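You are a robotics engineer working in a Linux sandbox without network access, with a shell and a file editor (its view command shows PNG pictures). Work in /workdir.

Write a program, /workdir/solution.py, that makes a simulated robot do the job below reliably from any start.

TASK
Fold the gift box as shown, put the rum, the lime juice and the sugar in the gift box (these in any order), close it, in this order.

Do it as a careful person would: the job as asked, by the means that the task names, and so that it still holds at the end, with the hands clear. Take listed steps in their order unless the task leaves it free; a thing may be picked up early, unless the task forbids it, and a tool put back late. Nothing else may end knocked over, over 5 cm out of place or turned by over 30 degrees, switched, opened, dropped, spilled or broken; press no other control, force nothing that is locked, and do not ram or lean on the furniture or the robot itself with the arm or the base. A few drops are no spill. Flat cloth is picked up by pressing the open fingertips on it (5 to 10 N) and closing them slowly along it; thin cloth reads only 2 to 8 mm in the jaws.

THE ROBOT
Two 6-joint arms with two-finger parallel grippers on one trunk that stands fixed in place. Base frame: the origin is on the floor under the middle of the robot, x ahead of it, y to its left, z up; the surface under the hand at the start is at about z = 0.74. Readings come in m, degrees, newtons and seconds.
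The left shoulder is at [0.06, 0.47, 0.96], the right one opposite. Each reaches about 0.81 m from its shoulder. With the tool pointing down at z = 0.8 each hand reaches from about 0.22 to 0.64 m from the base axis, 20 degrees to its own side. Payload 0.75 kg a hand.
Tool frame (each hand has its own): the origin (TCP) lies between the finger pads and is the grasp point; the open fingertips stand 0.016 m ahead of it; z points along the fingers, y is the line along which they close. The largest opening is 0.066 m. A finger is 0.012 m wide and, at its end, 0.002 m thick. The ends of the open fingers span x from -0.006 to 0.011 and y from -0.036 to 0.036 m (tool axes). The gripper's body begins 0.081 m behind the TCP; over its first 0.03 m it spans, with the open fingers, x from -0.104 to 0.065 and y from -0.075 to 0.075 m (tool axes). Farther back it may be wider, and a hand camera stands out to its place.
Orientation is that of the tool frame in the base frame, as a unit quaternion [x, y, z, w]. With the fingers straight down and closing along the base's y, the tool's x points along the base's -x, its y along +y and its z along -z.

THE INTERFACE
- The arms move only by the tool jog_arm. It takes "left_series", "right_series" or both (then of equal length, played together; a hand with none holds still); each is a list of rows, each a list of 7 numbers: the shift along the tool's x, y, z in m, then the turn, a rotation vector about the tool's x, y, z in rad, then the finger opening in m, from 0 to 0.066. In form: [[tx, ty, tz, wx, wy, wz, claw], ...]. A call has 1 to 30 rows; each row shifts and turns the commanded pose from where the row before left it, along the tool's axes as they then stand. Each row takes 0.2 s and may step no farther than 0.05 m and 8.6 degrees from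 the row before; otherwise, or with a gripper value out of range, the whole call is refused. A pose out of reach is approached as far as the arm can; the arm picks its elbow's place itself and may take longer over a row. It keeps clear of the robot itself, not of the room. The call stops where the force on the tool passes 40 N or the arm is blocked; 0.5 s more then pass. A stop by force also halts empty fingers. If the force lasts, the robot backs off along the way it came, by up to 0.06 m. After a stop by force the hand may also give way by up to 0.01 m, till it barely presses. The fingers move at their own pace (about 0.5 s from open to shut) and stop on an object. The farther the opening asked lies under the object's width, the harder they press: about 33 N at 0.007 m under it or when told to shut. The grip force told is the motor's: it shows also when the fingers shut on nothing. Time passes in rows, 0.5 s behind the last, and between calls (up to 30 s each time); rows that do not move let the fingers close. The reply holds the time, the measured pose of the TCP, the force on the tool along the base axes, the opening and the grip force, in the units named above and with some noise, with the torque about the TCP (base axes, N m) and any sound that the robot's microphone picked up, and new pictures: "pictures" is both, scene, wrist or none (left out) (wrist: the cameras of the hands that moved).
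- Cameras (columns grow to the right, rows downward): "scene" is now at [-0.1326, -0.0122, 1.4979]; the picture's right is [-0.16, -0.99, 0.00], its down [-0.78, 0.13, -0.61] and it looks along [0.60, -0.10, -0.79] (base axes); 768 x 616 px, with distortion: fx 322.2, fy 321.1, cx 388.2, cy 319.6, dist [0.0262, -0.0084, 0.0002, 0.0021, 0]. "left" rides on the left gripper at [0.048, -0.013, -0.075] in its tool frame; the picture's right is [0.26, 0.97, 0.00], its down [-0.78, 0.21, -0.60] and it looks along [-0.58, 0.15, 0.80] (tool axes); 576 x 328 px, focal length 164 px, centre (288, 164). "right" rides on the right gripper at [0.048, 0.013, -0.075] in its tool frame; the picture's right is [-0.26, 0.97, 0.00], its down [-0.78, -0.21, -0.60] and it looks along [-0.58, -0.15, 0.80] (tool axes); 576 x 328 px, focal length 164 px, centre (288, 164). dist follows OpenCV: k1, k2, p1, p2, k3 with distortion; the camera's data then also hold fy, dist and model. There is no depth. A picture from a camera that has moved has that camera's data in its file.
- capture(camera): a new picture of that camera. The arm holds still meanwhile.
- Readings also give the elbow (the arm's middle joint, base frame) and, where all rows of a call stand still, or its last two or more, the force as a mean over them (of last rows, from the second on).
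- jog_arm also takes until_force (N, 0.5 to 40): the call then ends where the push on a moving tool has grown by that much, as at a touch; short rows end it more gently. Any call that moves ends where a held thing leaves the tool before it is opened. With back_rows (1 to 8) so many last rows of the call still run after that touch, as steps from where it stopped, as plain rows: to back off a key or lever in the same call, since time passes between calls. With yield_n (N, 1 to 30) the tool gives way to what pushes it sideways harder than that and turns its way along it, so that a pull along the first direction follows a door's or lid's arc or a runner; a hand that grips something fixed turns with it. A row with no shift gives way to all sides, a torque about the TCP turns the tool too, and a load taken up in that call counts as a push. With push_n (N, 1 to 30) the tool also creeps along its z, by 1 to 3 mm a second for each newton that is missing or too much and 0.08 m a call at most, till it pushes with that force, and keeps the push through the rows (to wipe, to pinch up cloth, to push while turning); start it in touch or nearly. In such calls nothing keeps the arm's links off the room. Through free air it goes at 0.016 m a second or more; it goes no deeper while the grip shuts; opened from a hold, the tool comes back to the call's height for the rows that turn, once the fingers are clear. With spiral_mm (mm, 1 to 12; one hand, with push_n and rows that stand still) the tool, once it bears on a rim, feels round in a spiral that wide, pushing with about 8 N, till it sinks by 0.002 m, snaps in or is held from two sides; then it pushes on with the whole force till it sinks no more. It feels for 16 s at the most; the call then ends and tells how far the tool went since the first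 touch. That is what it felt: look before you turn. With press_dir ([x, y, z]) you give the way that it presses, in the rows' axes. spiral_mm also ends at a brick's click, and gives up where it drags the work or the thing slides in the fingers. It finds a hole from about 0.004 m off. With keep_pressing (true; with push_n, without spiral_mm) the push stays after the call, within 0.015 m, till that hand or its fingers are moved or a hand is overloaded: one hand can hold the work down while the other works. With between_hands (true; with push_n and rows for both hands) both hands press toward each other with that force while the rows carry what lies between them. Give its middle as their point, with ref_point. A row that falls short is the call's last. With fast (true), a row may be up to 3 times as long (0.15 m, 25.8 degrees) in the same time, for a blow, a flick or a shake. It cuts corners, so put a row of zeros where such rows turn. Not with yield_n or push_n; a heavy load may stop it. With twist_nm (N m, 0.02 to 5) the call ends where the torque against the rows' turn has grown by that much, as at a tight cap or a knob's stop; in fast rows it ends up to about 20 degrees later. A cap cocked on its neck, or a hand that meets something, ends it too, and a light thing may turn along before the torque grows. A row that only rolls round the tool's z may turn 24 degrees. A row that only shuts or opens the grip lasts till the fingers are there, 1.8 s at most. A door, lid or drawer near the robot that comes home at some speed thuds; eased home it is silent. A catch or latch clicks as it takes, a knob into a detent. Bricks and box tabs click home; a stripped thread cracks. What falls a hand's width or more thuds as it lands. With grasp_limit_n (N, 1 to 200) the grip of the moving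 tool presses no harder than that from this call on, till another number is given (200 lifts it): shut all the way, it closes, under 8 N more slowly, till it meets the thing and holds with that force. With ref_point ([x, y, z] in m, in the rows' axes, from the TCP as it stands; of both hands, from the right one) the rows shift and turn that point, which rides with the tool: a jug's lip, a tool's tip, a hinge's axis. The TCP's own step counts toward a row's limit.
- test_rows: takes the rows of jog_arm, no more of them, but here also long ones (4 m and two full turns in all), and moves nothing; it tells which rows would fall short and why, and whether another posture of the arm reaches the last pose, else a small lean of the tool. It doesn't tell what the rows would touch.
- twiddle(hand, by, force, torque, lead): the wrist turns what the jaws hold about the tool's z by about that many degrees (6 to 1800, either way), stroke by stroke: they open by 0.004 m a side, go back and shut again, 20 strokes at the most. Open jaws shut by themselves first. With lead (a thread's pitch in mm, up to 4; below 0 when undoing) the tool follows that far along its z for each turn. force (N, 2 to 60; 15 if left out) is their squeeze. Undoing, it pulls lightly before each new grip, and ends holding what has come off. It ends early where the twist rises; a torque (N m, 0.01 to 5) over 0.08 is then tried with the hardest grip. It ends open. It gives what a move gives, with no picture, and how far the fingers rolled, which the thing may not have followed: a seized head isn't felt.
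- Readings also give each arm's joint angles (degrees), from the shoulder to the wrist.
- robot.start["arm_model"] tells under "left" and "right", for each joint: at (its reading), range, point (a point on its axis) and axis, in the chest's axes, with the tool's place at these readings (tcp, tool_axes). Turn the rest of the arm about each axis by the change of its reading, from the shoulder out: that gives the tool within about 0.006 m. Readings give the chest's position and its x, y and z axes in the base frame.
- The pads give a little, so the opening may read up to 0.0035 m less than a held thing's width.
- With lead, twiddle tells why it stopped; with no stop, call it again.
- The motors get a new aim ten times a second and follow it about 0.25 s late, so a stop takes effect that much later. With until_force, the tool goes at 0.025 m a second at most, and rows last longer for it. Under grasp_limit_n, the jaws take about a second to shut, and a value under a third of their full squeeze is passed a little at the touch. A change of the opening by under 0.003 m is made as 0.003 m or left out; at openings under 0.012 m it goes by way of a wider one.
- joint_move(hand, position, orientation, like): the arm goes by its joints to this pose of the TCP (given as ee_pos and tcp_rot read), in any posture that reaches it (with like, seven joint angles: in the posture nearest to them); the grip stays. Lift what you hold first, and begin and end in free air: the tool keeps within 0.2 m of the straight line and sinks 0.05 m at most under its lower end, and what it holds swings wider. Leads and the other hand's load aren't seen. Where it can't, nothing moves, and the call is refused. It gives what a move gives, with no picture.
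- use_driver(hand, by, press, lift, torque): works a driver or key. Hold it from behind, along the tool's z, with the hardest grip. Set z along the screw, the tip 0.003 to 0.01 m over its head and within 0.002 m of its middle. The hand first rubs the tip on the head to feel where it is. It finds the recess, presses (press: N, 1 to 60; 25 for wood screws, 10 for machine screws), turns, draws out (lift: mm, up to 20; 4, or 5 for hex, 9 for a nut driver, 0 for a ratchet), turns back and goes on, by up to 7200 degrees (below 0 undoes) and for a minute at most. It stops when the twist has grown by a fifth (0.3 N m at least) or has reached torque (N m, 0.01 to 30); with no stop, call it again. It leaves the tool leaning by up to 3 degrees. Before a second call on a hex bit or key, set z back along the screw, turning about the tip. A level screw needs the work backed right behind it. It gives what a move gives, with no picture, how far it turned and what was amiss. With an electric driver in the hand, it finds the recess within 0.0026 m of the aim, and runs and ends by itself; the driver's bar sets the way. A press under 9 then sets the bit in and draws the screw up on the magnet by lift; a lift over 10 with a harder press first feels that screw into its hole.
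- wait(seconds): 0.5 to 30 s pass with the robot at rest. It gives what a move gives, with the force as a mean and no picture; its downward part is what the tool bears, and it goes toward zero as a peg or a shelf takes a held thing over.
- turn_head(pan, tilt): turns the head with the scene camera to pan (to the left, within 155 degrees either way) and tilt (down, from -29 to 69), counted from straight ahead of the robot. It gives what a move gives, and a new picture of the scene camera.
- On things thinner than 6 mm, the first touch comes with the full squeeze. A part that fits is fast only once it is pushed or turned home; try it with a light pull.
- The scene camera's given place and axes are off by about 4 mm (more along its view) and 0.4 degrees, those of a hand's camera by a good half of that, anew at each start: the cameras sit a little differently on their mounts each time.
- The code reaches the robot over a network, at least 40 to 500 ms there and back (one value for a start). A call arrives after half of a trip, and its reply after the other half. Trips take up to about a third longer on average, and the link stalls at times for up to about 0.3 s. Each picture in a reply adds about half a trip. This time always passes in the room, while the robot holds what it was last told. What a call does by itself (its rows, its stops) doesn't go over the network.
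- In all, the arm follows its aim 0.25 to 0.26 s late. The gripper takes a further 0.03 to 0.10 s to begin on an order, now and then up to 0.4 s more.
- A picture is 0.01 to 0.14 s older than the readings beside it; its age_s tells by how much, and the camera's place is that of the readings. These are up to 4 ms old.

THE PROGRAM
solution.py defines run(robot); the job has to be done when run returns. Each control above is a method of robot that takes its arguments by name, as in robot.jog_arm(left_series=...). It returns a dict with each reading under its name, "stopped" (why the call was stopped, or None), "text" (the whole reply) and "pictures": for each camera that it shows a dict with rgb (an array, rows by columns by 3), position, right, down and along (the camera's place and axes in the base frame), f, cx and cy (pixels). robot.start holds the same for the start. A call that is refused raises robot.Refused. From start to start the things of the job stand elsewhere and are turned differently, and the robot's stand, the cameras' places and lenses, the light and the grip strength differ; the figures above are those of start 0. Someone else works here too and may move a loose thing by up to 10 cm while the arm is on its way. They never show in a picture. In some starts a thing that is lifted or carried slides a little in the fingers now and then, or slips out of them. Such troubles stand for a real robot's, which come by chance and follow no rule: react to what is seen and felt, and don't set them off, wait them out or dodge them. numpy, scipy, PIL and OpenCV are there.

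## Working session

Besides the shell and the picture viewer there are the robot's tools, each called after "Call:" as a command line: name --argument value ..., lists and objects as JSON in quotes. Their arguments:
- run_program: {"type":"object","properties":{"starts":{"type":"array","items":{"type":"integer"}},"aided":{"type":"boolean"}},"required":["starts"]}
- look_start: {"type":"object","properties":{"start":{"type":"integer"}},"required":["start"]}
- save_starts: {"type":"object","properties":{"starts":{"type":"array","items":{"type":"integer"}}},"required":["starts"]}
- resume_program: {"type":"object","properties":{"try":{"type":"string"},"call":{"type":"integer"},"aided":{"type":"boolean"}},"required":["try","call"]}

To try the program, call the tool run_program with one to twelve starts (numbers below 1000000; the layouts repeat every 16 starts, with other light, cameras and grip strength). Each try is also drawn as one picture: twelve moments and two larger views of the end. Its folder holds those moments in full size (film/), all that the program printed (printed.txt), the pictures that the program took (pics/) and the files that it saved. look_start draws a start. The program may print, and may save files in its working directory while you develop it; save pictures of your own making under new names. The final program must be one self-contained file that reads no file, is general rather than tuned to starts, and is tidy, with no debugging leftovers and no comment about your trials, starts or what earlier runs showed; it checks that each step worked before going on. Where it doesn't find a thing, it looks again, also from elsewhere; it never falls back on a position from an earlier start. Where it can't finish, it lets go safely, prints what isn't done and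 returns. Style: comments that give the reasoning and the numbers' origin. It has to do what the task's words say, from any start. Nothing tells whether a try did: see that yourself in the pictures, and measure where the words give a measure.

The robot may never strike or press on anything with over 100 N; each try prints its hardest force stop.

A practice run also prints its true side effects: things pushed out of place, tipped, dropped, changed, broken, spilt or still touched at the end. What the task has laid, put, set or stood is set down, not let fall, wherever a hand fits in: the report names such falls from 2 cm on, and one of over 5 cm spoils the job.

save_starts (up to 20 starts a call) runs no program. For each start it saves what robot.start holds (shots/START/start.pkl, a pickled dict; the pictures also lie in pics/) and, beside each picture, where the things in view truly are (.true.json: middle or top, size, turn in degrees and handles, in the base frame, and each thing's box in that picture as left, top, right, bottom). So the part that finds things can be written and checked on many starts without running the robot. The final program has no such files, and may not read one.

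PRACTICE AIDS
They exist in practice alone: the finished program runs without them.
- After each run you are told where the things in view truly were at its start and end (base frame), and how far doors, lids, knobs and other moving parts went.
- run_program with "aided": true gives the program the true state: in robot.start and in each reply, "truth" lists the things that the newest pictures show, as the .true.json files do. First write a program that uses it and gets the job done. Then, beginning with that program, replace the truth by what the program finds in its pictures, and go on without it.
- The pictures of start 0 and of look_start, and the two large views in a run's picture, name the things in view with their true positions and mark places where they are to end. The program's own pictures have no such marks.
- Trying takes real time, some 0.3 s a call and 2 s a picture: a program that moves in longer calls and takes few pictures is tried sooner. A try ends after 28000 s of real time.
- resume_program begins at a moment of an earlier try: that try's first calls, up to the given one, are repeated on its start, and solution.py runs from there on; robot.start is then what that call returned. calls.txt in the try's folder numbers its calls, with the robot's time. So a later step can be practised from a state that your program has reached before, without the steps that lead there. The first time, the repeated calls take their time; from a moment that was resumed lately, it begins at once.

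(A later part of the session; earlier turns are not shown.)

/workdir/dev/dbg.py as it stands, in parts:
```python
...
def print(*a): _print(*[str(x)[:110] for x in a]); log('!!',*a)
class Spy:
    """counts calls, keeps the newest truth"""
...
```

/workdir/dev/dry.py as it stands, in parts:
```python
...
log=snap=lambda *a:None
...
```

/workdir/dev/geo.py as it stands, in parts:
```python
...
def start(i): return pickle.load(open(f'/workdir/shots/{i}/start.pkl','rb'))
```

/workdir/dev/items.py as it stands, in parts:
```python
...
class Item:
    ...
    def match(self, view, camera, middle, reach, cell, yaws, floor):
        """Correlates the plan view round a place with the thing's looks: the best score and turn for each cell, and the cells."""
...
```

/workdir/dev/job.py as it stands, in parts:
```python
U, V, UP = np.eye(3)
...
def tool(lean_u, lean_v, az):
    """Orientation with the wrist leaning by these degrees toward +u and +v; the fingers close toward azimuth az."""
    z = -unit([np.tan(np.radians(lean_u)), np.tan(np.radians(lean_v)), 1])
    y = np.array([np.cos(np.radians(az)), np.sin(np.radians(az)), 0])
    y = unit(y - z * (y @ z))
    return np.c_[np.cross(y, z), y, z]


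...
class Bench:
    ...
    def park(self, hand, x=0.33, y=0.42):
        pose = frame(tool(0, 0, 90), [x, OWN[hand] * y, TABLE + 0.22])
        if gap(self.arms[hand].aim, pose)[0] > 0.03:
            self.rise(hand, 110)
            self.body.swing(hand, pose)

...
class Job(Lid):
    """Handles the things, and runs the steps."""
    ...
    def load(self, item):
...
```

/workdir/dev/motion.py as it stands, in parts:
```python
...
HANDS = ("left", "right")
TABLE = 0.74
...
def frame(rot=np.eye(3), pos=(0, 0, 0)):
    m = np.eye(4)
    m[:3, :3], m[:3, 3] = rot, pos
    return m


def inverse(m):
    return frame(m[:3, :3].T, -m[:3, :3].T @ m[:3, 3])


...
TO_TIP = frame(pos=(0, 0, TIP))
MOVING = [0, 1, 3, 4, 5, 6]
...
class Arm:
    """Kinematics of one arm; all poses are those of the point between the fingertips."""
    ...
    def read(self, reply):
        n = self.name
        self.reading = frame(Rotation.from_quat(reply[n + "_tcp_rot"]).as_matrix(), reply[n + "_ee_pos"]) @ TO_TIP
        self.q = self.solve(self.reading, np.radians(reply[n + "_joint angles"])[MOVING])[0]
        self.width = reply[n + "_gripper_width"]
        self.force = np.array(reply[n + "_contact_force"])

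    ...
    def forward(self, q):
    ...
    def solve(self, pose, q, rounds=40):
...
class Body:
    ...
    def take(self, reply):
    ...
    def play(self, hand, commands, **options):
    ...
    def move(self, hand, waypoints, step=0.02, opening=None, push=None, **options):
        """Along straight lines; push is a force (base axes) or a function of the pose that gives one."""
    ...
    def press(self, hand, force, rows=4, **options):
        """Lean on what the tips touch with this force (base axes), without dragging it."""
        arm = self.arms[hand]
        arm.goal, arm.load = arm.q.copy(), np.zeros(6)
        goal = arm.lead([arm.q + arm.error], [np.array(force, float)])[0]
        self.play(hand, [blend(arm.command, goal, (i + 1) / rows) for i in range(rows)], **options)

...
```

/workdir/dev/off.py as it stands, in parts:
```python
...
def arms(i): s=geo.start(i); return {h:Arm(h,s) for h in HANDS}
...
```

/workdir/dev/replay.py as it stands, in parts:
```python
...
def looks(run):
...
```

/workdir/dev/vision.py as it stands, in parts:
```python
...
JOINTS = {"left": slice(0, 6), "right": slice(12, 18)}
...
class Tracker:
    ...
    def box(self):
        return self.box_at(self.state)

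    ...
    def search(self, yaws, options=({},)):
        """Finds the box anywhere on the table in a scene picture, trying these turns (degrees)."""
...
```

View /tmp/a.png

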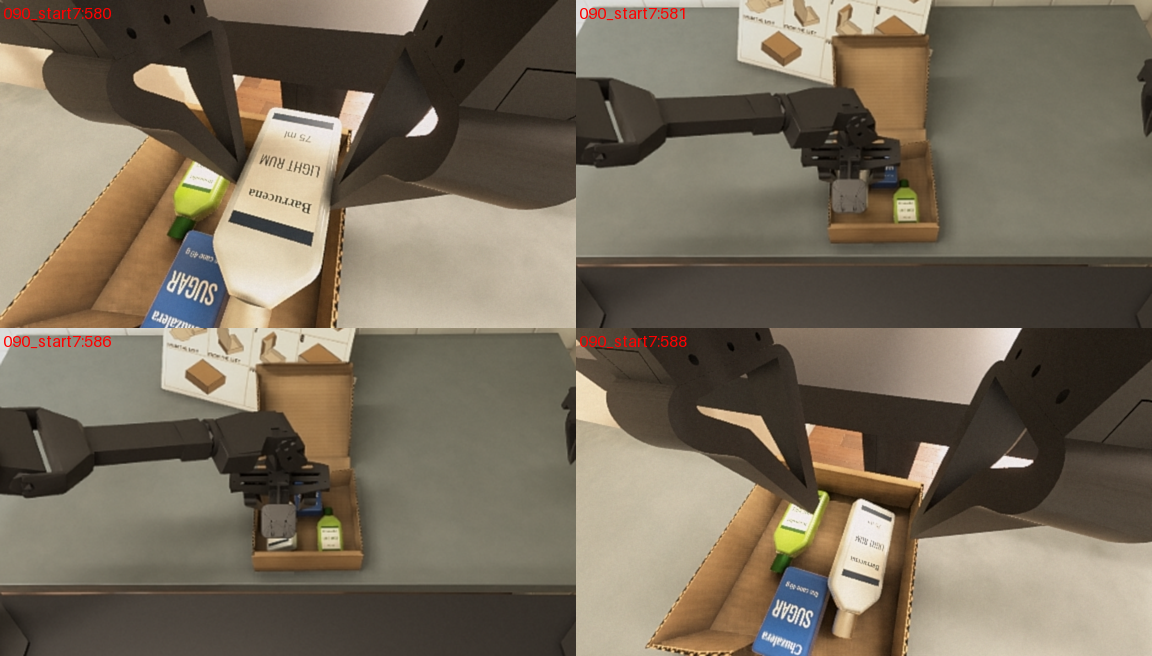

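```bash
cd /workdir; cat > /tmp/pl.py <<'EOF'
import sys,glob,re,pickle,numpy as np
# in-box places from logs
for f in sorted(glob.glob('runs/0[89]*/log.txt')):
    L=open(f).read().split('\n'); box=None; step=0; out=[]
    for l in L:
        m=re.match(r'== (\d+)',l)
        if m: step=int(m[1])
        m=re.search(r'box\((-?\d+) (-?\d+) (-?\d+) y(-?\d+)',l)
        if m: box=list(map(int,m.groups()))
        if 18<=step<=20 and ('after set_down' in l or 'look' in l or 'after pick' in l):
            name=['sugar','lime','rum'][step-18]
            m=re.search(name+r'\((-?\d+) (-?\d+) (-?\d+) y(-?\d+) t(\d+)',l)
            if m and 'pick' not in l:
                x,y,z,yaw,t=map(int,m.groups()); a=np.radians(box[3]); d=np.array([x-box[0],y-box[1]])
                out.append('%s%s(%d %d z%d y%d t%d)'%(name[0],'>' if 'set_down' in l else '^',d@[np.cos(a),np.sin(a)],d@[-np.sin(a),np.cos(a)],z-740,(yaw-box[3])%360-180,t))
    if out: print(f.split('/')[1],' '.join(out))
EOF
python3 /tmp/pl.py; cat dev/dry.py | head -80
```

```text
089_start5 s^(-5 -63 z75 y-180 t1) s>(-6 -60 z14 y-180 t0) l^(-46 24 z78 y1 t1) l>(-43 27 z13 y0 t0) r^(50 11 z78 y-2 t0) r>(42 13 z14 y0 t0)
090_start10 s^(-5 -60 z74 y178 t1) s>(-2 -55 z14 y179 t0) l^(-45 23 z74 y0 t1) l>(-45 29 z13 y0 t0) r^(43 13 z83 y0 t0) r>(41 15 z14 y0 t0)
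090_start3 s^(-9 -55 z74 y-180 t1) s>(-3 -58 z14 y-180 t0) l^(-45 24 z79 y0 t1) l>(-45 26 z13 y-1 t0) r^(48 14 z76 y-1 t0) r>(39 14 z14 y0 t0)
090_start4 s^(-11 -55 z88 y-180 t1) s>(-1 -61 z14 y-180 t0) l^(-52 27 z104 y0 t2) l>(-42 11 z13 y3 t0) r>(460 -155 z11 y-138 t0) r^(49 5 z75 y0 t0) r>(42 14 z14 y0 t0)
090_start6 s^(-1 -58 z72 y-177 t1) s>(-4 -59 z14 y-177 t0) l^(-46 27 z71 y0 t1) l>(-43 27 z13 y0 t0) r^(48 10 z75 y0 t1) r>(42 11 z14 y0 t0)
090_start7 s^(-3 -55 z90 y0 t0) s>(-5 -52 z14 y0 t0) l>(-440 -169 z10 y143 t0) l^(-45 26 z86 y0 t0) l>(-43 25 z13 y0 t0) r^(50 10 z82 y-1 t1) r>(43 6 z25 y-1 t27)
090_start8 s^(-6 -54 z78 y-179 t1) s>(-4 -54 z14 y-179 t0) l^(-51 24 z79 y1 t1) l>(-41 21 z13 y1 t0) r^(48 15 z74 y0 t1) r>(42 15 z14 y1 t0)
"""kinematic dry run: prints reach margins and clearances of each step"""
import sys,pickle,json,glob,numpy as np
exec(''.join(open('/workdir/dev/%s.py'%n).read() for n in ('motion','vision','items','job')))
OFF=sum(len(open('/workdir/dev/%s.py'%n).read().split('\n'))-1 for n in ('motion','vision','items'))
from scipy.spatial import cKDTree
log=snap=lambda *a:None
_need=need
def need(c,m):
    if 'edge slipped' not in m: _need(c,m)
np.set_printoptions(precision=1,suppress=True,linewidth=200)
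def boxpts(x,y,z,n=4): return np.array(np.meshgrid(np.linspace(*x,n),np.linspace(*y,n),np.linspace(*z,n))).reshape(3,-1).T
HANDPTS=np.vstack([boxpts((-22,22),(-75,75),(-120,-81),6),boxpts((35,60),(-25,25),(-100,-72)),boxpts((-108,-50),(-30,30),(-135,-81)),boxpts((-28,28),(-28,28),(-230,-120),5)])/1000-[0,0,TIP]
class Dry:
    class Refused(Exception): pass
    def __init__(s,i): s.start=pickle.load(open('/workdir/shots/%d/start.pkl'%i,'rb')); s.stat={}
    def wait(s,**k): pass
    def turn_head(s,**k): pass
def truth(i):
    T={}
    for f in glob.glob('/workdir/shots/%d/pics/*.true.json'%i):
        t=json.load(open(f)); T.update({x['name']:x for x in (t['things'] if isinstance(t,dict) else t)})
    return T
def dry(i=9,edge=None):
    j=Job(Dry(i)); T=truth(i); t=T['gift box']; j.eye.place(spot(*t['centre'][:2],t['yaw']-180)); b=j.body; st=j.robot.stat
    j.edge=edge or (0.296 if i==2 else 0.23); j.things={it:spot(*T[it.name]['centre'][:2],T[it.name]['yaw']) for it in ITEMS}; j.shifts=[]
    W={}
    def low(k,v):
        if v<st.get(k,9e9):
            st[k]=v; f=sys._getframe(); names=[]
            while f: 
                if f.f_code.co_filename=='<string>' and f.f_code.co_name not in ('move','trace','swing','<lambda>','<listcomp>'): names.append('%s:%d'%(f.f_code.co_name,f.f_lineno-OFF))
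                f=f.f_back
            W[k]='/'.join(names[:2])
    def visit(hand,q):
        arm=b.arms[hand]; arm.q=q; pose=arm.forward(q)[0]; P=apply(pose,HANDPTS)
        o=b.arms['right' if hand=='left' else 'left']; O=apply(o.pose,HANDPTS)
        low('hands',1000*cKDTree(O).query(P)[0].min()); low('table',1000*(P[:,2].min()-TABLE))
        low('plate',1000*np.maximum(P[:,0]-.175,P[:,2]-.838).min()); low('-card',-1000*(P[:,0]-.58*(P[:,2]-TABLE)).max())
        low('straight',np.degrees(q[2])); low('J5',abs(np.degrees(q[4]))); low('limit',np.degrees(np.minimum(q-arm.limits[:,0],arm.limits[:,1]-q).min()))
        if j.eye.angles['back wall']>20 and j.check_lid:
            F=folded(j.eye.box,j.eye.angles); L=np.vstack([apply(F[n],PANELS[n].rim[::2,0]) for n in ('lid','flap','far wing','near wing')]+[apply(F['lid'],boxpts((-.087,.087),(-.33,-.15),(0,0),10))])
            pts=arm.forward(q)[2]; fore=pts[2]+np.linspace(0,1,20)[:,None]*(pts[4]-pts[2])
            low('lid',1000*min(cKDTree(L).query(P)[0].min(),cKDTree(L).query(fore)[0].min()-0.04))
    j.check_lid=True
    for h,arm in b.arms.items():
        def lead(path,forces,arm=arm,h=h):
            for q in path: visit(h,q)
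            arm.goal=path[-1]; return [arm.forward(q)[0] for q in path]
        arm.lead=lead; arm.learn=lambda m:None
    def play(hand,commands,**k): b.arms[hand].command=commands[-1]; b.arms[hand].width=0.059 if k.get('grasp_limit_n')==15 else b.arms[hand].opening; b.clicks+=1
    b.play=play
    def look(name,view=None,tries=1,options=({},)):
        if len(options)>1:
            k=list(options[0])
            if len(options)==6: j.eye.angles.update(options[2] if j.eye.angles[k[0]]<14 else options[5]); return True
            j.eye.angles.update(options[0] if len(k)>1 else options[1] if k[0].endswith('ear') else options[-1])
        return True
    j.eye.look=look; j.eye.capture=lambda n:None; j.eye.camera=lambda *a:None; j.survey=lambda it:[j.park(h) for h in HANDS]
    j.holds=lambda hand,a,c:(a,c) not in ((-1,1),) or b.arms[hand].opening==0
    Item.refine=lambda self,v,c,pose,floor=0:(0.9,pose)
    b.together=lambda **paths:[b.trace(h,[p[0][k]],[p[1][k]]) for k in range(len(paths['left'][0])) for h,p in paths.items()]
    sh=j.shift
    def shift(it): sh(it); j.shifts.append(it.name[0])
    j.shift=shift
    for h in HANDS: j.park(h)
    def do(name,f,quiet=False):
        st.clear()
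        try: f(); r=''
        except Stop as e: r=str(e)
        if not quiet or r: print('%-26s'%name,' '.join('%s %.0f'%kv+('[%s]'%W[kv[0]] if kv[1]<{'hands':20,'table':5,'plate':5,'limit':22,'straight':20,'J5':12,'lid':10}.get(kv[0],-999) else '') for kv in st.items()),r)
        return dict(st)
    j.dry=do
    return j
if __name__=='__main__':
    for i in map(int,sys.argv[1:]):
        j=dry(i); print('start',i)
        for name,f in j.steps()[2:]: j.dry(name,f)
        print(j.shifts)
```

```bash
cd /workdir; awk '/== 18/,/== 20/' runs/090_start4/log.txt | cut -c1-200; grep -n "jog_arm" runs/090_start4/calls.txt | sed -n '1,2p' | cut -c1-300
```

```text
== 18 put in the sugar
      item sugar 0.87 [ 406. -459.] 118.5
      item sugar 0.85 [ 408. -460.] 117.0
      item sugar 0.80 [ 408. -460.] 115.5
      width right 49.2
   after pick right sugar #506 t1091 BW47 sugar(408 -458 751 y-64 t0)
      look #510 right 102 135 0.9 True err [1.2 4.5] 0.1 | sugar(423 -31 828 y89 t1) | est/true fBE 100/86
   after set_down right sugar #515 t1115 box(369 -18 741 y89 t0) sugar(430 -21 754 y89 t0)
      item sugar 0.69 [429.5 -18.6] -90.4
   end #519 t1120 
== 19 put in the lime juice
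      item lime juice 0.82 [ 529. -518.] 111.5
      item lime juice 0.85 [ 529. -520.] 113.0
      item lime juice 0.83 [ 529. -520.] 113.0
      width right 43.2
   after pick right lime juice #533 t1148 lime(531 -511 750 y114 t0)
      look #537 right 60 82 2.4 True err [ 1.  -3.8] 0.3 | lime(341 -70 844 y-91 t2) | est/true fBE 100/86
   after set_down right lime juice #544 t1174 box(368 -19 741 y89 t0) lime(356 -61 753 y-88 t0) sugar(429 -22 754 y89 t0)
      item lime juice 0.72 [352.3 -60.8] -87.2
   end #548 t1179 
== 20 put in the rum
1:1 3.3 s jog_arm
2:2 6.3 s jog_arm
```

```bash
cd /workdir; cat dev/replay.py; cat > /tmp/lk.py <<'EOF'
import sys,pickle,glob,numpy as np
exec(''.join(open('/workdir/dev/%s.py'%n).read() for n in ('motion','vision','items')))
np.set_printoptions(precision=1,suppress=True,linewidth=200)
st=pickle.load(open('/workdir/shots/0/start.pkl','rb'))
for r in sys.argv[1:]:
  L=pickle.load(open('runs/%s/looks.pkl'%r,'rb'))
  for k,l in enumerate(L):
    for n in ('rum','lime juice','sugar'):
        if n in l['T'] and l['T'][n]['centre'][2]>0.79 and l['name']!='scene':
            h=l['name']; a=Arm(h,st); q,reading,w=l['arms'][h]
            nxt=L[k+1]['state'] if k+1<len(L) else l['state']
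            f=lambda s:a.forward(q+s[JOINTS[h]])[0][:3,3]*1000
            print(r,l['n'],h,n,'true',np.array(l['T'][n]['centre'])*1000,'read',reading[:3,3]*1000,'before',f(l['state']),'after',f(nxt),'q',np.degrees(q),'err',np.degrees(l['state'][JOINTS[h]]))
EOF
python3 /tmp/lk.py 090_start4 090_start7 090_start3
```

```text
"""offline re-run of logged looks"""
import os,sys,glob,pickle,json,numpy as np
sys.path.insert(0,'/workdir/dev')
exec(''.join(open('/workdir/dev/%s.py'%n).read() for n in ('motion',os.environ.get('VISION','vision'),'items','job','dbg')))
Tracker.look=_look
import geo
class Fake: pass
def looks(run):
    d=sorted(glob.glob("/workdir/runs/%s*"%run),key=len)[0]; L=pickle.load(open(d+'/looks.pkl','rb'))
    pics=sorted(glob.glob(d+'/pics/*.png')); out=[]
    for r in L:
        best=None
        for f in pics:
            if r['name'] not in f.split('/')[-1]: continue
            p=json.load(open(f.replace('.png','.json')))
            if 'pos' in r: e=np.linalg.norm(np.array(p['position'])-r['pos'])+abs(cv2.imread(f).mean()-r['mean'])
            elif r['name']=='scene': e=0
            else: e=abs(np.linalg.norm(apply(inverse(r['arms'][r['name']][1]),p['position'])-[.048,-.013*OWN[r['name']],-.091]))
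            if best is None or e<best[0]: best=(e,f)
        r['file']=best[1]; out.append(r)
    return out
def tracker(r):
    rb=Fake(); rb.start=geo.start(9); b=Body(rb)
    for h,(q,reading,w) in r['arms'].items(): b.arms[h].q=q; b.arms[h].reading=reading; b.arms[h].width=w
    t=Tracker(b); t.state=r['state'].copy(); t.cov=r['cov'].copy(); t.angles=dict(r['angles']); t.unsure=dict(r['unsure'])
    return t,(View(geo.load(r['file']),b.arms.get(r['name'])) if 'FINGER' in globals() else View(geo.load(r['file'])))
090_start4 510 right sugar true [423. -31. 828.] read [410.8 -28.6 832.4] before [410.6 -31.4 828.8] after [410.7 -31.4 829. ] q [  53.6   45.7   59.9   -6.    69.7 -122.5] err [ 0.3  0.4 -0.1 -1.3  0.4  0.1]
090_start4 537 right lime juice true [341. -70. 844.] read [326.8 -66.8 844.4] before [327.1 -69.2 841.7] after [327.1 -69.4 841.6] q [  59.8   27.9   90.1   -9.    55.8 -112.9] err [ 0.3  0.4 -0.1 -1.3  0.4  0.1]
090_start4 586 left rum true [363.  31. 815.] read [352.4  22.7 815.8] before [350.6  29.2 814.9] after [350.8  29.5 815. ] q [  60.6   40.3   73.8  -10.8   60.9 -119. ] err [-1.  -0.  -0.1  2.5  1.6  1.6]
090_start7 509 right sugar true [419. -24. 830.] read [420.4 -20.2 826.9] before [418.3 -24.3 827.5] after [418.4 -24.2 827.5] q [  54.9   48.    57.2  -10.4   68.9 -123.4] err [-1.  -0.3  0.1  2.9  1.  -0.7]
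090_start7 552 right lime juice true [337. -65. 826.] read [331.1 -60.4 819. ] before [329.2 -64.9 819.4] after [329.2 -64.9 819.4] q [  60.8   32.4   87.8  -12.2   55.  -114.8] err [-1.  -0.3  0.1  2.9  1.  -0.7]
090_start7 580 left rum true [352.  27. 822.] read [340.1  22.7 815.7] before [337.7  26.9 816.9] after [337.7  26.9 816.9] q [  61.6   39.3   75.6  -10.5   60.4 -114.4] err [-0.7 -0.2 -0.2  2.   1.6 -0.7]
090_start3 712 right sugar true [416. -35. 814.] read [417.1 -37.6 812.5] before [416.  -33.  813.4] after [416.1 -32.9 813.5] q [  53.1   47.8   59.7   -7.3   69.4 -124.6] err [ 0.3 -0.3  0.4 -0.  -1.2  1.1]
090_start3 738 right lime juice true [337. -70. 819.] read [332.7 -72.3 815.3] before [331.2 -68.1 816. ] after [331.1 -68.  816.1] q [  59.1   32.4   88.2   -9.4   56.5 -116.2] err [ 0.3 -0.2  0.4 -0.  -1.2  1.1]
090_start3 766 left rum true [346.  19. 816.] read [336.   23.1 811.5] before [338.3  22.6 813.7] after [338.3  22.6 813.5] q [  60.1   40.2   74.3   -5.    62.2 -116.3] err [ 0.9 -0.  -0.1 -3.  -0.  -0.7]
```

```bash
cd /workdir; python3 - <<'EOF'
import pickle,numpy as np
np.set_printoptions(precision=2,suppress=True,linewidth=200)
for r in ('090_start4','090_start7','090_start3'):
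  for i in (2,8,17,18,19,20,21):
    d=pickle.load(open('/workdir/runs/%s/ck_%d.pkl'%(r,i),'rb'))
    for h in ('right',):
        a=d['arms'][h]; print(r,i,h,np.degrees(a['friction'].T[0]),np.degrees(a['friction'].T[1]),(a['command']-a['reading'])[:3,3]*1000)
EOF
sed -n '520,546p' runs/090_start4/calls.txt
```

```text
090_start4 2 right [ 0.33  0.12 -0.21 -0.54  0.18  0.21] [0.1  1.01 0.41 0.22 0.18 0.23] [-2.   -2.81  2.67]
090_start4 8 right [ 4.05  1.71 -6.52 -3.1   6.68  5.84] [0.05 1.29 0.57 0.55 0.65 0.22] [ 0.88  9.13 27.91]
090_start4 17 right [ 4.05  0.27 -2.07 -4.55  4.23  5.51] [0.15 0.89 0.59 0.15 0.88 0.05] [ 0.66  6.53 24.59]
090_start4 18 right [ 4.05  0.27 -2.07 -4.55  4.23  5.51] [0.15 0.89 0.59 0.15 0.88 0.05] [ 2.33  7.53 24.29]
090_start4 19 right [ 1.11  0.84 -4.1  -1.51  5.32  1.21] [0.09 0.88 1.09 0.33 0.73 0.16] [ 0.86  2.56 13.57]
090_start4 20 right [ 0.94  0.52 -3.63 -1.14  5.14  1.21] [0.05 0.7  0.59 0.46 0.4  0.39] [ 1.22  2.74 14.96]
090_start4 21 right [ 3.84  0.18 -4.64 -3.96  4.74  4.44] [0.05 0.71 0.57 0.43 0.37 0.81] [ 2.96  8.52 20.97]
090_start7 2 right [ 0.44  0.26 -0.3  -0.6   0.    0.54] [0.08 0.98 0.45 0.27 0.22 0.35] [-1.09 -1.9   2.5 ]
090_start7 8 right [ 0.64  0.18 -0.51 -0.7   0.45  1.13] [0.05 1.13 0.45 0.51 0.34 0.35] [-1.55 -1.74  5.14]
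090_start7 17 right [ 0.94 -0.08 -0.33 -1.24  0.13  1.28] [0.11 0.9  0.56 0.27 0.41 0.21] [ 2.89 -0.16  9.59]
090_start7 18 right [ 0.94 -0.08 -0.33 -1.24  0.13  1.28] [0.11 0.9  0.56 0.27 0.41 0.21] [1.07 0.04 5.58]
090_start7 19 right [ 0.05  0.22 -0.84 -0.43  0.76  0.39] [0.13 0.99 0.54 0.24 0.3  0.11] [2.12 0.06 6.1 ]
090_start7 20 right [-0.36 -0.1  -0.22 -0.28  0.2  -0.13] [0.09 0.99 0.44 0.05 0.36 0.06] [ 3.4  -2.42  6.29]
090_start7 21 right [ 0.72 -0.04 -0.45 -1.16  0.23  1.51] [0.07 0.99 0.44 0.05 0.37 0.23] [0.91 0.37 3.97]
090_start3 2 right [ 0.37  0.3  -0.5  -0.58  0.3   0.41] [0.1  0.98 0.44 0.37 0.23 0.48] [-1.2  -2.36  3.41]
090_start3 8 right [ 0.6   0.35 -0.1  -0.8  -0.08  0.92] [0.1  1.2  0.46 0.23 0.26 0.22] [-1.34 -1.73  1.92]
090_start3 17 right [ 1.14  0.45 -0.21 -0.81 -0.22  1.09] [0.19 1.01 0.48 0.4  0.33 0.21] [2.44 1.11 5.68]
090_start3 18 right [ 1.14  0.45 -0.21 -0.81 -0.22  1.09] [0.19 1.01 0.48 0.4  0.33 0.21] [1.41 2.11 2.67]
090_start3 19 right [ 0.05  0.28 -0.54 -0.31  0.07  0.06] [0.17 1.05 0.5  0.35 0.4  0.17] [2.41 1.23 4.75]
090_start3 20 right [-0.02  0.53 -0.98  0.15  0.32 -0.1 ] [0.13 1.07 0.55 0.36 0.29 0.13] [2.53 2.33 4.93]
090_start3 21 right [ 0.68  0.92 -0.94 -0.81  0.17  1.04] [0.12 1.07 0.55 0.35 0.28 0.26] [2.92 2.12 0.87]
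520 1127.8 s jog_arm
521 1130.0 s jog_arm
522 1130.3 s capture
523 1136.0 s jog_arm
524 1137.0 s jog_arm
525 1137.5 s capture
526 1139.6 s jog_arm
527 1139.9 s capture
528 1141.8 s jog_arm
529 1142.9 s jog_arm
530 1144.1 s jog_arm
531 1145.9 s jog_arm
532 1148.7 s jog_arm
533 1148.9 s capture
534 1150.5 s jog_arm
535 1156.9 s jog_arm
536 1160.6 s jog_arm
537 1160.9 s capture
538 1163.8 s jog_arm
539 1165.1 s jog_arm
540 1166.3 s jog_arm
541 1169.1 s jog_arm
542 1171.7 s jog_arm
543 1174.7 s jog_arm
544 1175.0 s capture
545 1176.5 s jog_arm
546 1176.7 s capture
```

```bash
cd /workdir; python3 - <<'EOF'
import pickle,glob,numpy as np
np.set_printoptions(precision=1,suppress=True,linewidth=200)
from scipy.spatial.transform import Rotation as R
for r in sorted(glob.glob('runs/090*'))+sorted(glob.glob('runs/089*')):
  for h in ('left','right'):
    s=''
    for i in range(1,23):
        try: d=pickle.load(open(r+'/ck_%d.pkl'%i,'rb'))
        except: continue
        a=d['arms'][h]; s+=' %d:%.0f/%.1f'%(i,np.linalg.norm((a['command']-a['reading'])[:3,3])*1000,np.degrees(np.abs(a['friction'][:,0]).max()))
    print(r[5:],h[0],s)
EOF
grep -n "STOP\|REACH\|==\|!!" runs/090_start4/log.txt | cut -c1-200 | head -30
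```

```text
090_start1 l  1:4/0.4 2:3/0.8 3:5/1.0 4:4/0.4 5:12/0.5 6:4/1.2
090_start1 r  1:2/0.8 2:3/0.6 3:3/0.4 4:49/0.8 5:48/0.8 6:6/1.4
090_start10 l  1:4/0.9 2:3/0.6 3:1/0.6 4:4/0.4 5:10/0.6 6:11/0.4 7:29/0.3 8:14/0.9 9:6/0.6 10:6/0.6 11:5/0.7 12:6/0.7 13:6/0.7 14:5/0.7 15:52/1.2 16:52/1.2 17:5/0.7 18:5/0.2 19:4/0.2 20:2/0.2 21:9/1.1 22:8/0.5
090_start10 r  1:4/0.8 2:5/0.5 3:3/0.6 4:55/0.5 5:56/1.8 6:41/1.1 7:18/0.9 8:4/0.8 9:20/1.0 10:13/0.7 11:4/0.8 12:17/0.8 13:8/0.3 14:14/0.5 15:18/0.7 16:10/0.5 17:8/0.8 18:3/0.8 19:5/0.4 20:5/0.6 21:5/0.9 22:3/0.8
090_start2 l  1:5/0.9 2:4/0.9 3:6/0.9 4:3/0.8 5:17/0.9 6:9/1.0
090_start2 r  1:3/0.6 2:4/0.2 3:3/0.4 4:55/0.6 5:53/1.4 6:4/0.5
090_start3 l  1:2/0.2 2:1/0.2 3:1/0.2 4:4/0.3 5:7/0.7 6:9/0.7 7:30/3.0 8:12/0.7 9:6/0.8 10:5/0.9 11:7/1.0 12:7/1.0 13:5/1.0 14:5/1.0 15:49/1.5 16:49/1.5 17:8/0.9 18:3/0.9 19:4/0.9 20:5/0.9 21:3/0.9 22:1/0.8
090_start3 r  1:3/0.7 2:4/0.6 3:3/0.7 4:58/0.8 5:58/0.6 6:41/0.3 7:18/0.8 8:3/0.9 9:18/0.4 10:13/0.3 11:2/0.7 12:15/0.7 13:6/1.1 14:11/0.5 15:15/0.8 16:9/0.7 17:6/1.1 18:4/1.1 19:5/0.5 20:6/1.0 21:4/1.0 22:2/1.1
090_start4 l  1:3/0.7 2:2/0.6 3:1/0.6 4:3/0.3 5:10/0.9 6:11/0.4 7:27/0.6 8:16/0.7 9:9/0.7 10:4/0.7 11:4/0.6 12:4/0.6 13:5/0.6 14:6/0.6 15:51/0.8 16:50/0.8 17:5/0.7 18:4/0.6 19:2/0.6 20:1/0.6 21:6/0.3 22:5/1.0
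090_start4 r  1:4/0.7 2:4/0.5 3:4/0.6 4:57/0.6 5:54/0.6 6:38/0.8 7:20/1.2 8:29/6.7 9:15/6.0 10:18/8.7 11:21/8.9 12:26/5.9 13:13/10.7 14:22/3.8 15:24/4.2 16:18/5.0 17:25/5.5 18:26/5.5 19:14/5.3 20:15/5.1 21:23/4.7 22:18/5.3
090_start6 l  1:4/1.2 2:4/1.0 3:4/1.2 4:4/0.8 5:11/1.0 6:13/0.6 7:27/0.6 8:16/1.1 9:5/1.0 10:4/1.1 11:4/0.9 12:4/0.9 13:3/0.9 14:2/0.9 15:47/1.3 16:47/1.3 17:5/0.7 18:6/0.4 19:4/0.4 20:3/0.4 21:7/0.8 22:6/0.5
090_start6 r  1:2/0.4 2:3/0.3 3:2/0.4 4:48/1.0 5:48/1.3 6:31/1.5 7:26/1.3 8:4/0.2 9:24/1.2 10:23/1.1 11:5/0.6 12:20/1.3 13:12/0.6 14:13/0.7 15:20/1.0 16:12/0.9 17:6/0.6 18:4/0.6 19:12/1.3 20:11/0.9 21:3/0.4 22:8/0.7
090_start7 l  1:3/0.6 2:2/0.6 3:4/0.5 4:4/0.4 5:12/0.5 6:12/0.6 7:25/0.4 8:14/0.5 9:5/0.3 10:7/0.3 11:5/0.6 12:5/0.6 13:5/0.6 14:5/0.6 15:52/0.5 16:52/0.5 17:4/0.5 18:3/0.5 19:2/0.5 20:2/0.5 21:7/0.5 22:5/0.5
090_start7 r  1:3/0.6 2:3/0.6 3:2/0.7 4:55/0.4 5:55/0.3 6:36/0.5 7:18/0.4 8:6/1.1 9:20/0.5 10:14/0.8 11:6/1.4 12:17/0.8 13:9/1.0 14:14/1.1 15:17/1.2 16:10/0.7 17:10/1.3 18:6/1.3 19:6/0.8 20:8/0.4 21:4/1.5 22:5/1.6
090_start8 l  1:4/0.3 2:4/0.8 3:3/0.8 4:5/0.3 5:10/0.7 6:11/0.3 7:29/0.5 8:14/0.4 9:5/0.3 10:9/0.3 11:5/0.5 12:4/0.5 13:3/0.5 14:3/0.5 15:46/1.0 16:45/1.0 17:7/0.7 18:1/0.7 19:2/0.7 20:3/0.7 21:6/0.5 22:5/1.0
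090_start8 r  1:3/1.0 2:4/0.6 3:5/0.9 4:54/0.6 5:55/1.1 6:40/0.5 7:19/0.8 8:4/0.9 9:19/0.6 10:12/0.4 11:5/1.4 12:16/1.0 13:10/0.6 14:12/0.6 15:16/0.8 16:11/0.9 17:8/1.2 18:5/1.2 19:9/1.0 20:9/0.8 21:6/1.2 22:5/1.1
089_start5 l  8:17/0.5 9:5/0.5 10:10/0.5 11:4/0.4 12:5/0.4 13:4/0.4 14:5/0.4 15:51/0.6 16:50/0.6 17:3/0.5 18:5/0.7 19:4/0.7 20:4/0.7 21:10/0.7 22:8/0.8
089_start5 r  8:3/0.4 9:16/0.6 10:13/0.9 11:3/0.3 12:15/0.9 13:6/0.3 14:10/0.2 15:14/0.6 16:9/0.6 17:7/0.7 18:3/0.7 19:6/0.4 20:4/0.3 21:0/0.9 22:4/0.9
1:== 0 find the blank
4:== 1 calibrate the hands
18:== 2 clear the table
39:== 3 fold the near side
61:== 4 fold the far side
98:== 5 tuck the front ears
109:== 6 tuck the back ears
120:== 7 fold the front wall
140:      REACH 342 right hand out of reach, approached as far as the arm can row 1 (row 1: the arm can't take that pose from this posture; short by 0.0 m and 4.0 degrees)
146:== 8 crease the far back ear
152:== 9 crease the near back ear
156:== 10 raise the lid
162:== 11 fold the far wing
168:== 12 fold the near wing
174:== 13 fold the flap
180:== 14 crease the far wing
188:== 15 crease the near wing
196:== 16 raise the back wall
204:== 17 turn the box
208:== 18 put in the sugar
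218:== 19 put in the lime juice
228:== 20 put in the rum
248:== 21 close the box
257:!! close the box: the lid doesn't stay shut
268:!! close the box: the lid doesn't stay shut
279:!! close the box: the lid doesn't stay shut
282:!! GAVE UP 21 close the box
```

```bash
cd /workdir; sed -n 120,146p runs/090_start4/log.txt | cut -c1-220; grep -l REACH runs/0[789]*/log.txt | while read f; do echo $f; awk '/^==/{s=$0} /REACH/{print "   ",s,$0}' $f | cut -c1-260 | head -4; done
```

```text
== 7 fold the front wall
      look #302 scene 367 372 0.9 True err [-3.6  1.9] 0.1 | box(362 65 742 y1 t0) | est/true 
   after slide  #303 t629 
      look #306 left 105 124 1.2 True err [-2.1 -2.4] 0.2 |  | est/true 
      look #308 right 68 107 1.3 True err [-5.2  0.4] 0.1 |  | est/true 
      width right 1.8
      way (62, 35, 10, 38, 7) #325 t675 FW88 WT91 IW40 fFE90 nFE90 fS90 nS90 box(358 62 741 y0 t0)
         [12.3 79.9 32.6] [-6.7  5.1  5.9]
      way (68, 24, 4, 32, 14) #327 t677 WT97 IW55
         [10.9 83.1 22.6] [-7.4  4.5  5.8]
      way (74, 18, 0, 28, 20) #329 t678 IW63
         [ 9.7 85.5 18. ] [-8.6  3.5  5.8]
      shut #331 t680 WT92 IW70 box(358 64 741 y1 t0)
      lifted #333 t682 FW90 WT70 IW109
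      width left 10.2
      shut #337 t688 box(357 66 742 y2 t0)
      lifted #339 t690 box(358 66 742 y2 t0)
      width left 9.3
      width left 9.3
      low #341 t692 WT78 IW103 box(358 65 741 y2 t0)
      REACH 342 right hand out of reach, approached as far as the arm can row 1 (row 1: the arm can't take that pose from this posture; short by 0.0 m and 4.0 degrees)
      look #345 right 80 119 1.0 True err [-5.3 -0.4] 0.7 | box(359 65 741 y1 t0) | est/true 
      SOUND 351 click, click
      press 9 #352 t708 WT80 IW100 box(359 66 742 y0 t0)
         [-66.3  86.   53.3] [-4.2 -8.8 20. ] 8.7
   end #358 t723 box(360 59 742 y0 t0)
== 8 crease the far back ear
runs/078_start0/log.txt
    == 4 fold the far side       REACH 308 left hand out of reach, approached as far as the arm can row 1 (row 1: the arm can't take that pose from this posture; short by 0.0 m and 3.0 degrees)
runs/080_start5/log.txt
    == 3 fold the near side       REACH 153 left hand out of reach, approached as far as the arm can row 11 (row 11: the arm would meet the robot's body; short by 0.005 m and 0.0 degrees)
runs/086_start0/log.txt
    == 7 fold the front wall       REACH 331 right hand out of reach, approached as far as the arm can row 1 (row 1: the arm can't take that pose from this posture; short by 0.0 m and 3.0 degrees)
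runs/086_start9/log.txt
    == 7 fold the front wall       REACH 342 left hand out of reach, approached as far as the arm can row 1 (row 1: the arm can't take that pose from this posture; short by 0.0 m and 3.0 degrees)
runs/090_start4/log.txt
    == 7 fold the front wall       REACH 342 right hand out of reach, approached as far as the arm can row 1 (row 1: the arm can't take that pose from this posture; short by 0.0 m and 4.0 degrees)
```

```bash
cd /workdir; python3 dev/dry.py 9 | cut -c1-200; python3 - <<'EOF'
import pickle,numpy as np
np.set_printoptions(precision=1,suppress=True,linewidth=200)
for r,ns in (('090_start4',(308,345)),):
  for l in pickle.load(open('/workdir/runs/%s/looks.pkl'%r,'rb')):
    if l['n'] in ns: print(l['n'],{h:np.degrees(a[0]) for h,a in l['arms'].items()},np.degrees(l['state'][12:18]))
EOF
sed -n 320,345p runs/086_start9/calls.txt | tr '\n' ' '; grep -B6 -A3 REACH runs/086_start9/log.txt runs/078_start0/log.txt | cut -c1-180
```

```text
start 9
clear the table            hands 631 table 96 plate 48 -card -332 straight 121 J5 25 limit 38 
fold the near side         hands 61 table 29 plate 15 -card -485 straight 76 J5 31 limit 20[hold:157/fold_side:303] 
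fold the far side          hands 35 table 29 plate 111 -card -518 straight 64 J5 20 limit 17[touch:225/pinch:233] 
tuck the front ears        hands 108 table 48 plate 27 -card -477 straight 80 J5 17 limit 16[tuck_ear:336/tuck_ears:348] 
tuck the back ears         hands 111 table 48 plate 27 -card -463 straight 37 J5 18 limit 8[tuck_ear:334/tuck_ears:348] 
fold the front wall        hands 57 table 39 plate 22 -card -467 straight 73 J5 22 limit 26 
crease the far back ear    hands 59 table 87 plate 127 -card -487 straight 63 J5 38 limit 18[flatten_ear:460] 
crease the near back ear   hands 56 table 87 plate 52 -card -407 straight 91 J5 24 limit 34 
raise the lid              hands 125 table 67 plate 74 -card -419 straight 72 J5 32 limit 37 
fold the far wing          hands 197 table 150 plate 126 -card -529 straight 64 J5 32 limit 27 
fold the near wing         hands 242 table 157 plate 59 -card -346 straight 82 J5 15 limit 33 
fold the flap              hands 221 table 93 plate 127 -card -406 straight 102 J5 39 limit 38 
crease the far wing        hands 242 table 88 plate 135 -card -470 straight 78 J5 36 limit 32 
crease the near wing       hands 229 table 88 plate 17 -card -374 straight 100 J5 18 limit 44 
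raise the back wall        hands 132 table 43 plate 83 -card -432 straight 95 J5 28 limit 33 
turn the box               hands 281 table 102 plate 17 -card -402 straight 64 J5 46 limit 20[carry:196/turn_box:768] lid -11[carry:196/turn_box:768] 
put in the sugar           hands 302 table 91 plate 31 -card -402 straight 57 J5 19 limit 16[set_down:713/load:799] lid 26 
put in the lime juice      hands 343 table 89 plate 28 -card -690 straight 32 J5 37 limit 6[pick:695/load:792] lid 64 
put in the rum             hands 301 table 82 plate 38 -card -690 straight 35 J5 38 limit 7[pick:695/shift:746] lid 72 
close the box              hands 77 table 46 plate 17 -card -425 straight 66 J5 31 limit 20[take_front:187/carry:193] lid 1[close:618] 
['s', 'r']
308 {'left': array([ 10.9,  22.2, 129.7,  59.9,  37.8, -44.3]), 'right': array([ 62.9,  32.9,  88.2,  16.3,  40.3, 142.2])} [ 0.5  0.4  0.1 -1.3  0.2  0.2]
345 {'left': array([40.9, 45.9, 81. ,  9.9, 69. , 33.3]), 'right': array([ 68.5,  50.3,  51.6,   4.5,  51.9, 157.8])} [ 0.5  0.3  0.1 -1.3  0.2  0.2]
320 626.4 s jog_arm 321 628.1 s jog_arm 322 629.3 s jog_arm 323 631.0 s jog_arm 324 632.5 s jog_arm 325 633.7 s jog_arm 326 634.8 s jog_arm 327 635.0 s capture 328 636.3 s jog_arm 329 636.5 s capture 330 638.1 s jog_arm 331 638.2 s capture 332 639.6 s jog_arm 333 639.8 s capture 334 641.5 s jog_arm 335 641.6 s capture 336 641.9 s capture 337 642.1 s capture 338 643.6 s jog_arm 339 645.5 s jog_arm 340 646.8 s jog_arm 341 652.5 s jog_arm 342 654.8 s jog_arm 343 656.2 s jog_arm 344 657.7 s jog_arm 345 660.9 s jog_arm runs/086_start9/log.txt-         [ 9.8 84.1 24.6] [  5.1 -10.8  26.7]
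runs/086_start9/log.txt-      width left 19.3
runs/086_start9/log.txt-!! fold the front wall: the inner wall isn't between the fingers
runs/086_start9/log.txt-   FAILED #335 t641 
runs/086_start9/log.txt-   FAILED left #336 t641 
runs/086_start9/log.txt-   FAILED right #337 t641 
runs/086_start9/log.txt:      REACH 342 left hand out of reach, approached as far as the arm can row 1 (row 1: the arm can't take that pose from this posture; short by 0.0 m and 3.
runs/086_start9/log.txt-      look #347 scene 361 382 0.6 True err [2.6 1.4] 0.4 | FW50 WT54 IW41 fFE87 nFE86 box(360 80 742 y1 t0) | est/true WT 32/54 IW 70/41 fFE 78/87 nFE 76/86
runs/086_start9/log.txt-   after slide  #348 t662 
runs/086_start9/log.txt-      look #350 right 69 112 0.6 True err [2.8 2. ] 0.5 |  | est/true WT 32/54 IW 70/41 fFE 78/87 nFE 76/86
--
runs/078_start0/log.txt-      look #294 left 93 152 3.1 True err [1.6 1.6] 0.4 | box(375 83 741 y-3 t0) | est/true nS 83/50
runs/078_start0/log.txt-      width left 63.2
runs/078_start0/log.txt-!! fold the far side: the left hand can't reach [0.5 0.2 0.8]
runs/078_start0/log.txt-   FAILED #302 t604 box(374 83 741 y-3 t0)
runs/078_start0/log.txt-   FAILED left #303 t604 
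runs/078_start0/log.txt-   FAILED right #304 t604 
runs/078_start0/log.txt:      REACH 308 left hand out of reach, approached as far as the arm can row 1 (row 1: the arm can't take that pose from this posture; short by 0.0 m and 3.
runs/078_start0/log.txt-      look #314 scene 231 389 1.1 True err [-7.8  0. ] 1.7 | box(374 84 742 y-3 t0) | est/true fFE 19/0 nS 83/50
runs/078_start0/log.txt-   after slide  #315 t628 
runs/078_start0/log.txt-      look #322 left 64 99 3.0 True err [2.4 1.1] 0.1 | box(374 85 741 y-3 t0) | est/true nS 79/50
```

```bash
cd /workdir; cat dev/motion.py dev/vision.py dev/items.py dev/job.py dev/dbg.py > solution.py; cat >> solution.py <<'EOF'

def run(robot):
    job=Job(Spy(robot)); JOB.append(job); b=job.body; r=job.robot
    def lag(tag,h):
        a=b.arms[h]; d=a.solve(a.command,a.q)[0]-a.q
        _print(tag,h,'t%.1f'%r.time,(a.command-a.reading)[:3,3]*1000,np.degrees(d),'bias',np.degrees(a.friction[:,0]))
    def wiggle(tag,h):
        a=b.arms[h]; base=a.command.copy(); ds=[]
        for s in (1,-1):
            q=a.solve(base,a.q)[0]
            b.play(h,[a.forward(q+s*0.08)[0],base]); ds.append(a.solve(a.command,a.q)[0]-a.q)
        _print(tag,h,'t%.1f'%r.time,'mid',np.degrees(np.mean(ds,0)),'half',np.degrees((ds[1]-ds[0])/2))
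    def anchor(h):
        a=b.arms[h]; p=a.command@inverse(TO_TIP); q=np.zeros(7); q[MOVING]=np.degrees(a.q)
        rep=r.joint_move(hand=h,position=list(map(float,p[:3,3])),orientation=list(map(float,Rotation.from_matrix(p[:3,:3]).as_quat())),like=list(map(float,q)))
        _print([k for k in rep if 'left' not in k and 'right' not in k],rep['stopped']); b.take(rep)
    for h in HANDS: job.park(h)
    for h in HANDS: lag('parked',h); wiggle('first',h)
    anchor('right'); lag('anchored','right'); lag('other','left'); wiggle('after anchor','right'); wiggle('other','left')
    a=b.arms['right']; base=a.command.copy()
    # spoil the command on purpose
    r.jog_arm(right_series=[[0.02,0.01,0,0.05,0,0.05,0.066]]); b.play('right',[base]); wiggle('spoilt','right')
    anchor('right'); lag('anchored','right'); wiggle('after anchor','right')
    job.park('left',0.4,0.3); b.move('left',[frame(tool(0,15,90),[0.45,0.45,TABLE+0.004])],opening=0); b.press('left',-10*UP); lag('press','left')
    anchor('right'); lag('other pressing','left'); _print(b.arms['left'].force); b.press('left',0*UP); job.park('left'); wiggle('other','left')
EOF
```

```text
(no output)
```

Call:
run_program --starts '[3]' --aided true

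```text
start 3: the program crashed; ended at 41 s after 21 calls; force stops 1, the hardest at 40 N; side effects: none; picture: runs/093_start3/film.png
truly, at the start (base frame, m): gift box middle [0.406, 0.18, 0.741], turned -170.0 degrees; rum middle [0.437, 0.473, 0.751], turned 61.0 degrees; gift box inside top [0.406, 0.178, 0.743], turned -170.0 degrees; lime juice middle [0.546, -0.368, 0.75], turned 36.0 degrees; sugar middle [0.319, -0.218, 0.751], turned -130.0 degrees; gift box right lid wing middle [0.343, -0.08, 0.741], turned to 0.0 degrees (shut 90.0, open 0.0); gift box lid middle [0.448, -0.058, 0.741], turned to 0.0 degrees (shut 90.0, open 0.0); gift box right back ear middle [0.311, 0.039, 0.741], turned to 0.0 degrees (shut 90.0, open 0.0); gift box right side middle [0.29, 0.159, 0.741], turned to 0.0 degrees (shut 90.0, open 0.0); gift box lid flap middle [0.468, -0.169, 0.741], turned to 0.0 degrees (shut 90.0, open 0.0); gift box front wall middle [0.384, 0.301, 0.741], turned to -0.0 degrees (shut 90.0, open 0.0); gift box back wall middle [0.428, 0.059, 0.741], turned to -0.0 degrees (shut 90.0, open 0.0); gift box right front ear middle [0.268, 0.28, 0.741], turned to -0.0 degrees (shut 90.0, open 0.0); gift box wall top middle [0.379, 0.331, 0.741], turned to -0.0 degrees (shut 90.0, open 0.0); gift box left side middle [0.522, 0.201, 0.741], turned to 0.0 degrees (shut 90.0, open 0.0); gift box inner wall middle [0.374, 0.36, 0.741], turned to -0.0 degrees (shut 90.0, open 0.0)
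truly, at the end (base frame, m): gift box middle [0.406, 0.18, 0.741], turned -170.0 degrees; rum middle [0.449, 0.483, 0.751], turned 63.0 degrees; gift box inside top [0.406, 0.178, 0.743], turned -170.0 degrees; lime juice middle [0.546, -0.368, 0.75], turned 36.0 degrees; sugar middle [0.319, -0.218, 0.751], turned -130.0 degrees; gift box inner wall middle [0.374, 0.36, 0.741], turned to -0.0 degrees (shut 90.0, open 0.0); gift box left front ear middle [0.501, 0.321, 0.741], turned to -0.0 degrees (shut 90.0, open 0.0); gift box wall top middle [0.379, 0.331, 0.741], turned to -0.0 degrees (shut 90.0, open 0.0); gift box front wall middle [0.384, 0.301, 0.741], turned to -0.0 degrees (shut 90.0, open 0.0); gift box right front ear middle [0.268, 0.28, 0.741], turned to -0.0 degrees (shut 90.0, open 0.0); gift box left side middle [0.522, 0.201, 0.741], turned to 0.0 degrees (shut 90.0, open 0.0); gift box right side middle [0.29, 0.159, 0.741], turned to 0.0 degrees (shut 90.0, open 0.0); gift box left back ear middle [0.544, 0.08, 0.741], turned to 0.0 degrees (shut 90.0, open 0.0); gift box lid flap middle [0.468, -0.169, 0.741], turned to 0.0 degrees (shut 90.0, open 0.0); gift box back wall middle [0.428, 0.059, 0.741], turned to -0.0 degrees (shut 90.0, open 0.0); gift box right lid wing middle [0.343, -0.08, 0.741], turned to 0.0 degrees (shut 90.0, open 0.0)
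truly, parts that move: gift box right lid wing turns from 90 (shut) to 0 (open) degrees: 0 at the start, 0 to 0 on the way, 0 at the end; gift box lid turns from 90 (shut) to 0 (open) degrees: 0 at the start, 0 to 0 on the way, 0 at the end; gift box right back ear turns from 90 (shut) to 0 (open) degrees: 0 at the start, 0 to 0 on the way, 0 at the end; gift box right side turns from 90 (shut) to 0 (open) degrees: 0 at the start, 0 to 0 on the way, 0 at the end; gift box lid flap turns from 90 (shut) to 0 (open) degrees: 0 at the start, 0 to 0 on the way, 0 at the end; gift box front wall turns from 90 (shut) to 0 (open) degrees: -0 at the start, -0 to -0 on the way, -0 at the end; gift box back wall turns from 90 (shut) to 0 (open) degrees: -0 at the start, -0 to -0 on the way, -0 at the end; gift box right front ear turns from 90 (shut) to 0 (open) degrees: -0 at the start, -0 to -0 on the way, -0 at the end
parked left t7.2 [-0.6  1.2  1.5] [ 0.  -0.9  0.6 -0.4 -0.6 -0.1] bias [ 0.1  0.1  0.1  0.  -0.2  0.2]
first left t10.6 mid [ 0.1 -0.1  0.1 -0.5 -0.2  0.1] half [0.2 0.7 0.6 0.3 0.3 0. ]
parked right t10.6 [ 1.2 -1.3  3. ] [ 0.4 -0.6 -0.  -1.  -0.2  0.4] bias [ 0.5  0.4 -0.4  0.   0.   0.5]
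first right t14.0 mid [ 0.5  0.2 -0.5 -0.9  0.3  0.7] half [0.2 0.9 0.5 0.3 0.4 0.1]
['stopped', 'text', 'time', 'chest position', 'chest axes', 'head pan, tilt', 'truth', 'pictures'] None
anchored right t15.1 [ 0.6 -0.2  0.5] [ 0.   0.3 -0.4 -0.1  0.4 -0.1] bias [ 0.5  0.4 -0.4  0.   0.   0.5]
other left t15.1 [-2.3  0.4 -5.2] [ 0.2  0.5  0.6 -0.3 -0.1  0.1] bias [ 0.1  0.1  0.1  0.  -0.2  0.2]
after anchor right t18.6 mid [-0.2 -0.6 -0.5  0.1  0.1 -0.2] half [ 0.1  0.7  0.6  0.4  0.3 -0.1]
other left t22.3 mid [ 0.5  0.1 -0.  -0.7 -0.2  0.4] half [0.1 0.8 0.5 0.4 0.3 0.1]
spoilt right t28.0 mid [-5.5  2.4 -3.2  3.1 -0.9 -9.4] half [0.1 0.9 0.4 0.4 0.3 0.1]
['stopped', 'text', 'time', 'chest position', 'chest axes', 'head pan, tilt', 'truth', 'pictures'] None
anchored right t29.3 [5.6 0.6 3.6] [-0.3  0.1 -0.8  0.2 -0.4 -0.3] bias [ 0.5  0.4 -0.4  0.   0.   0.5]
after anchor right t33.0 mid [ 0.  -0.7 -0.2  0.1 -0.2 -0.1] half [0.2 0.8 0.4 0.2 0.4 0.1]
Traceback (most recent call last):
  File "solution.py", line 1691, in run
    job.park('left',0.4,0.3); b.move('left',[frame(tool(0,15,90),[0.45,0.45,TABLE+0.004])],opening=0); b.press('left',-10*UP); lag('press','left')
                                                                                                       ~~~~~~~^^^^^^^^^^^^^^^
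  File "solution.py", line 265, in press
    self.play(hand, [blend(arm.command, goal, (i + 1) / rows) for i in range(rows)], **options)
    ~~~~~~~~~^^^^^^^^^^^^^^^^^^^^^^^^^^^^^^^^^^^^^^^^^^^^^^^^^^^^^^^^^^^^^^^^^^^^^^^^^^^^^^^^^^
  File "solution.py", line 208, in play
    self.take(self.robot.jog_arm(**{hand + "_series": rows}, **options))
    ~~~~~~~~~^^^^^^^^^^^^^^^^^^^^^^^^^^^^^^^^^^^^^^^^^^^^^^^^^^^^^^^^^^^
  File "solution.py", line 199, in take
    raise Stop(reply["stopped"])
<run_path>.Stop: stopped in row 4 (left hand): the force on the tool passed its limit at 40 N (the readings are from after the stop); the commanded pose is now the measured one
```

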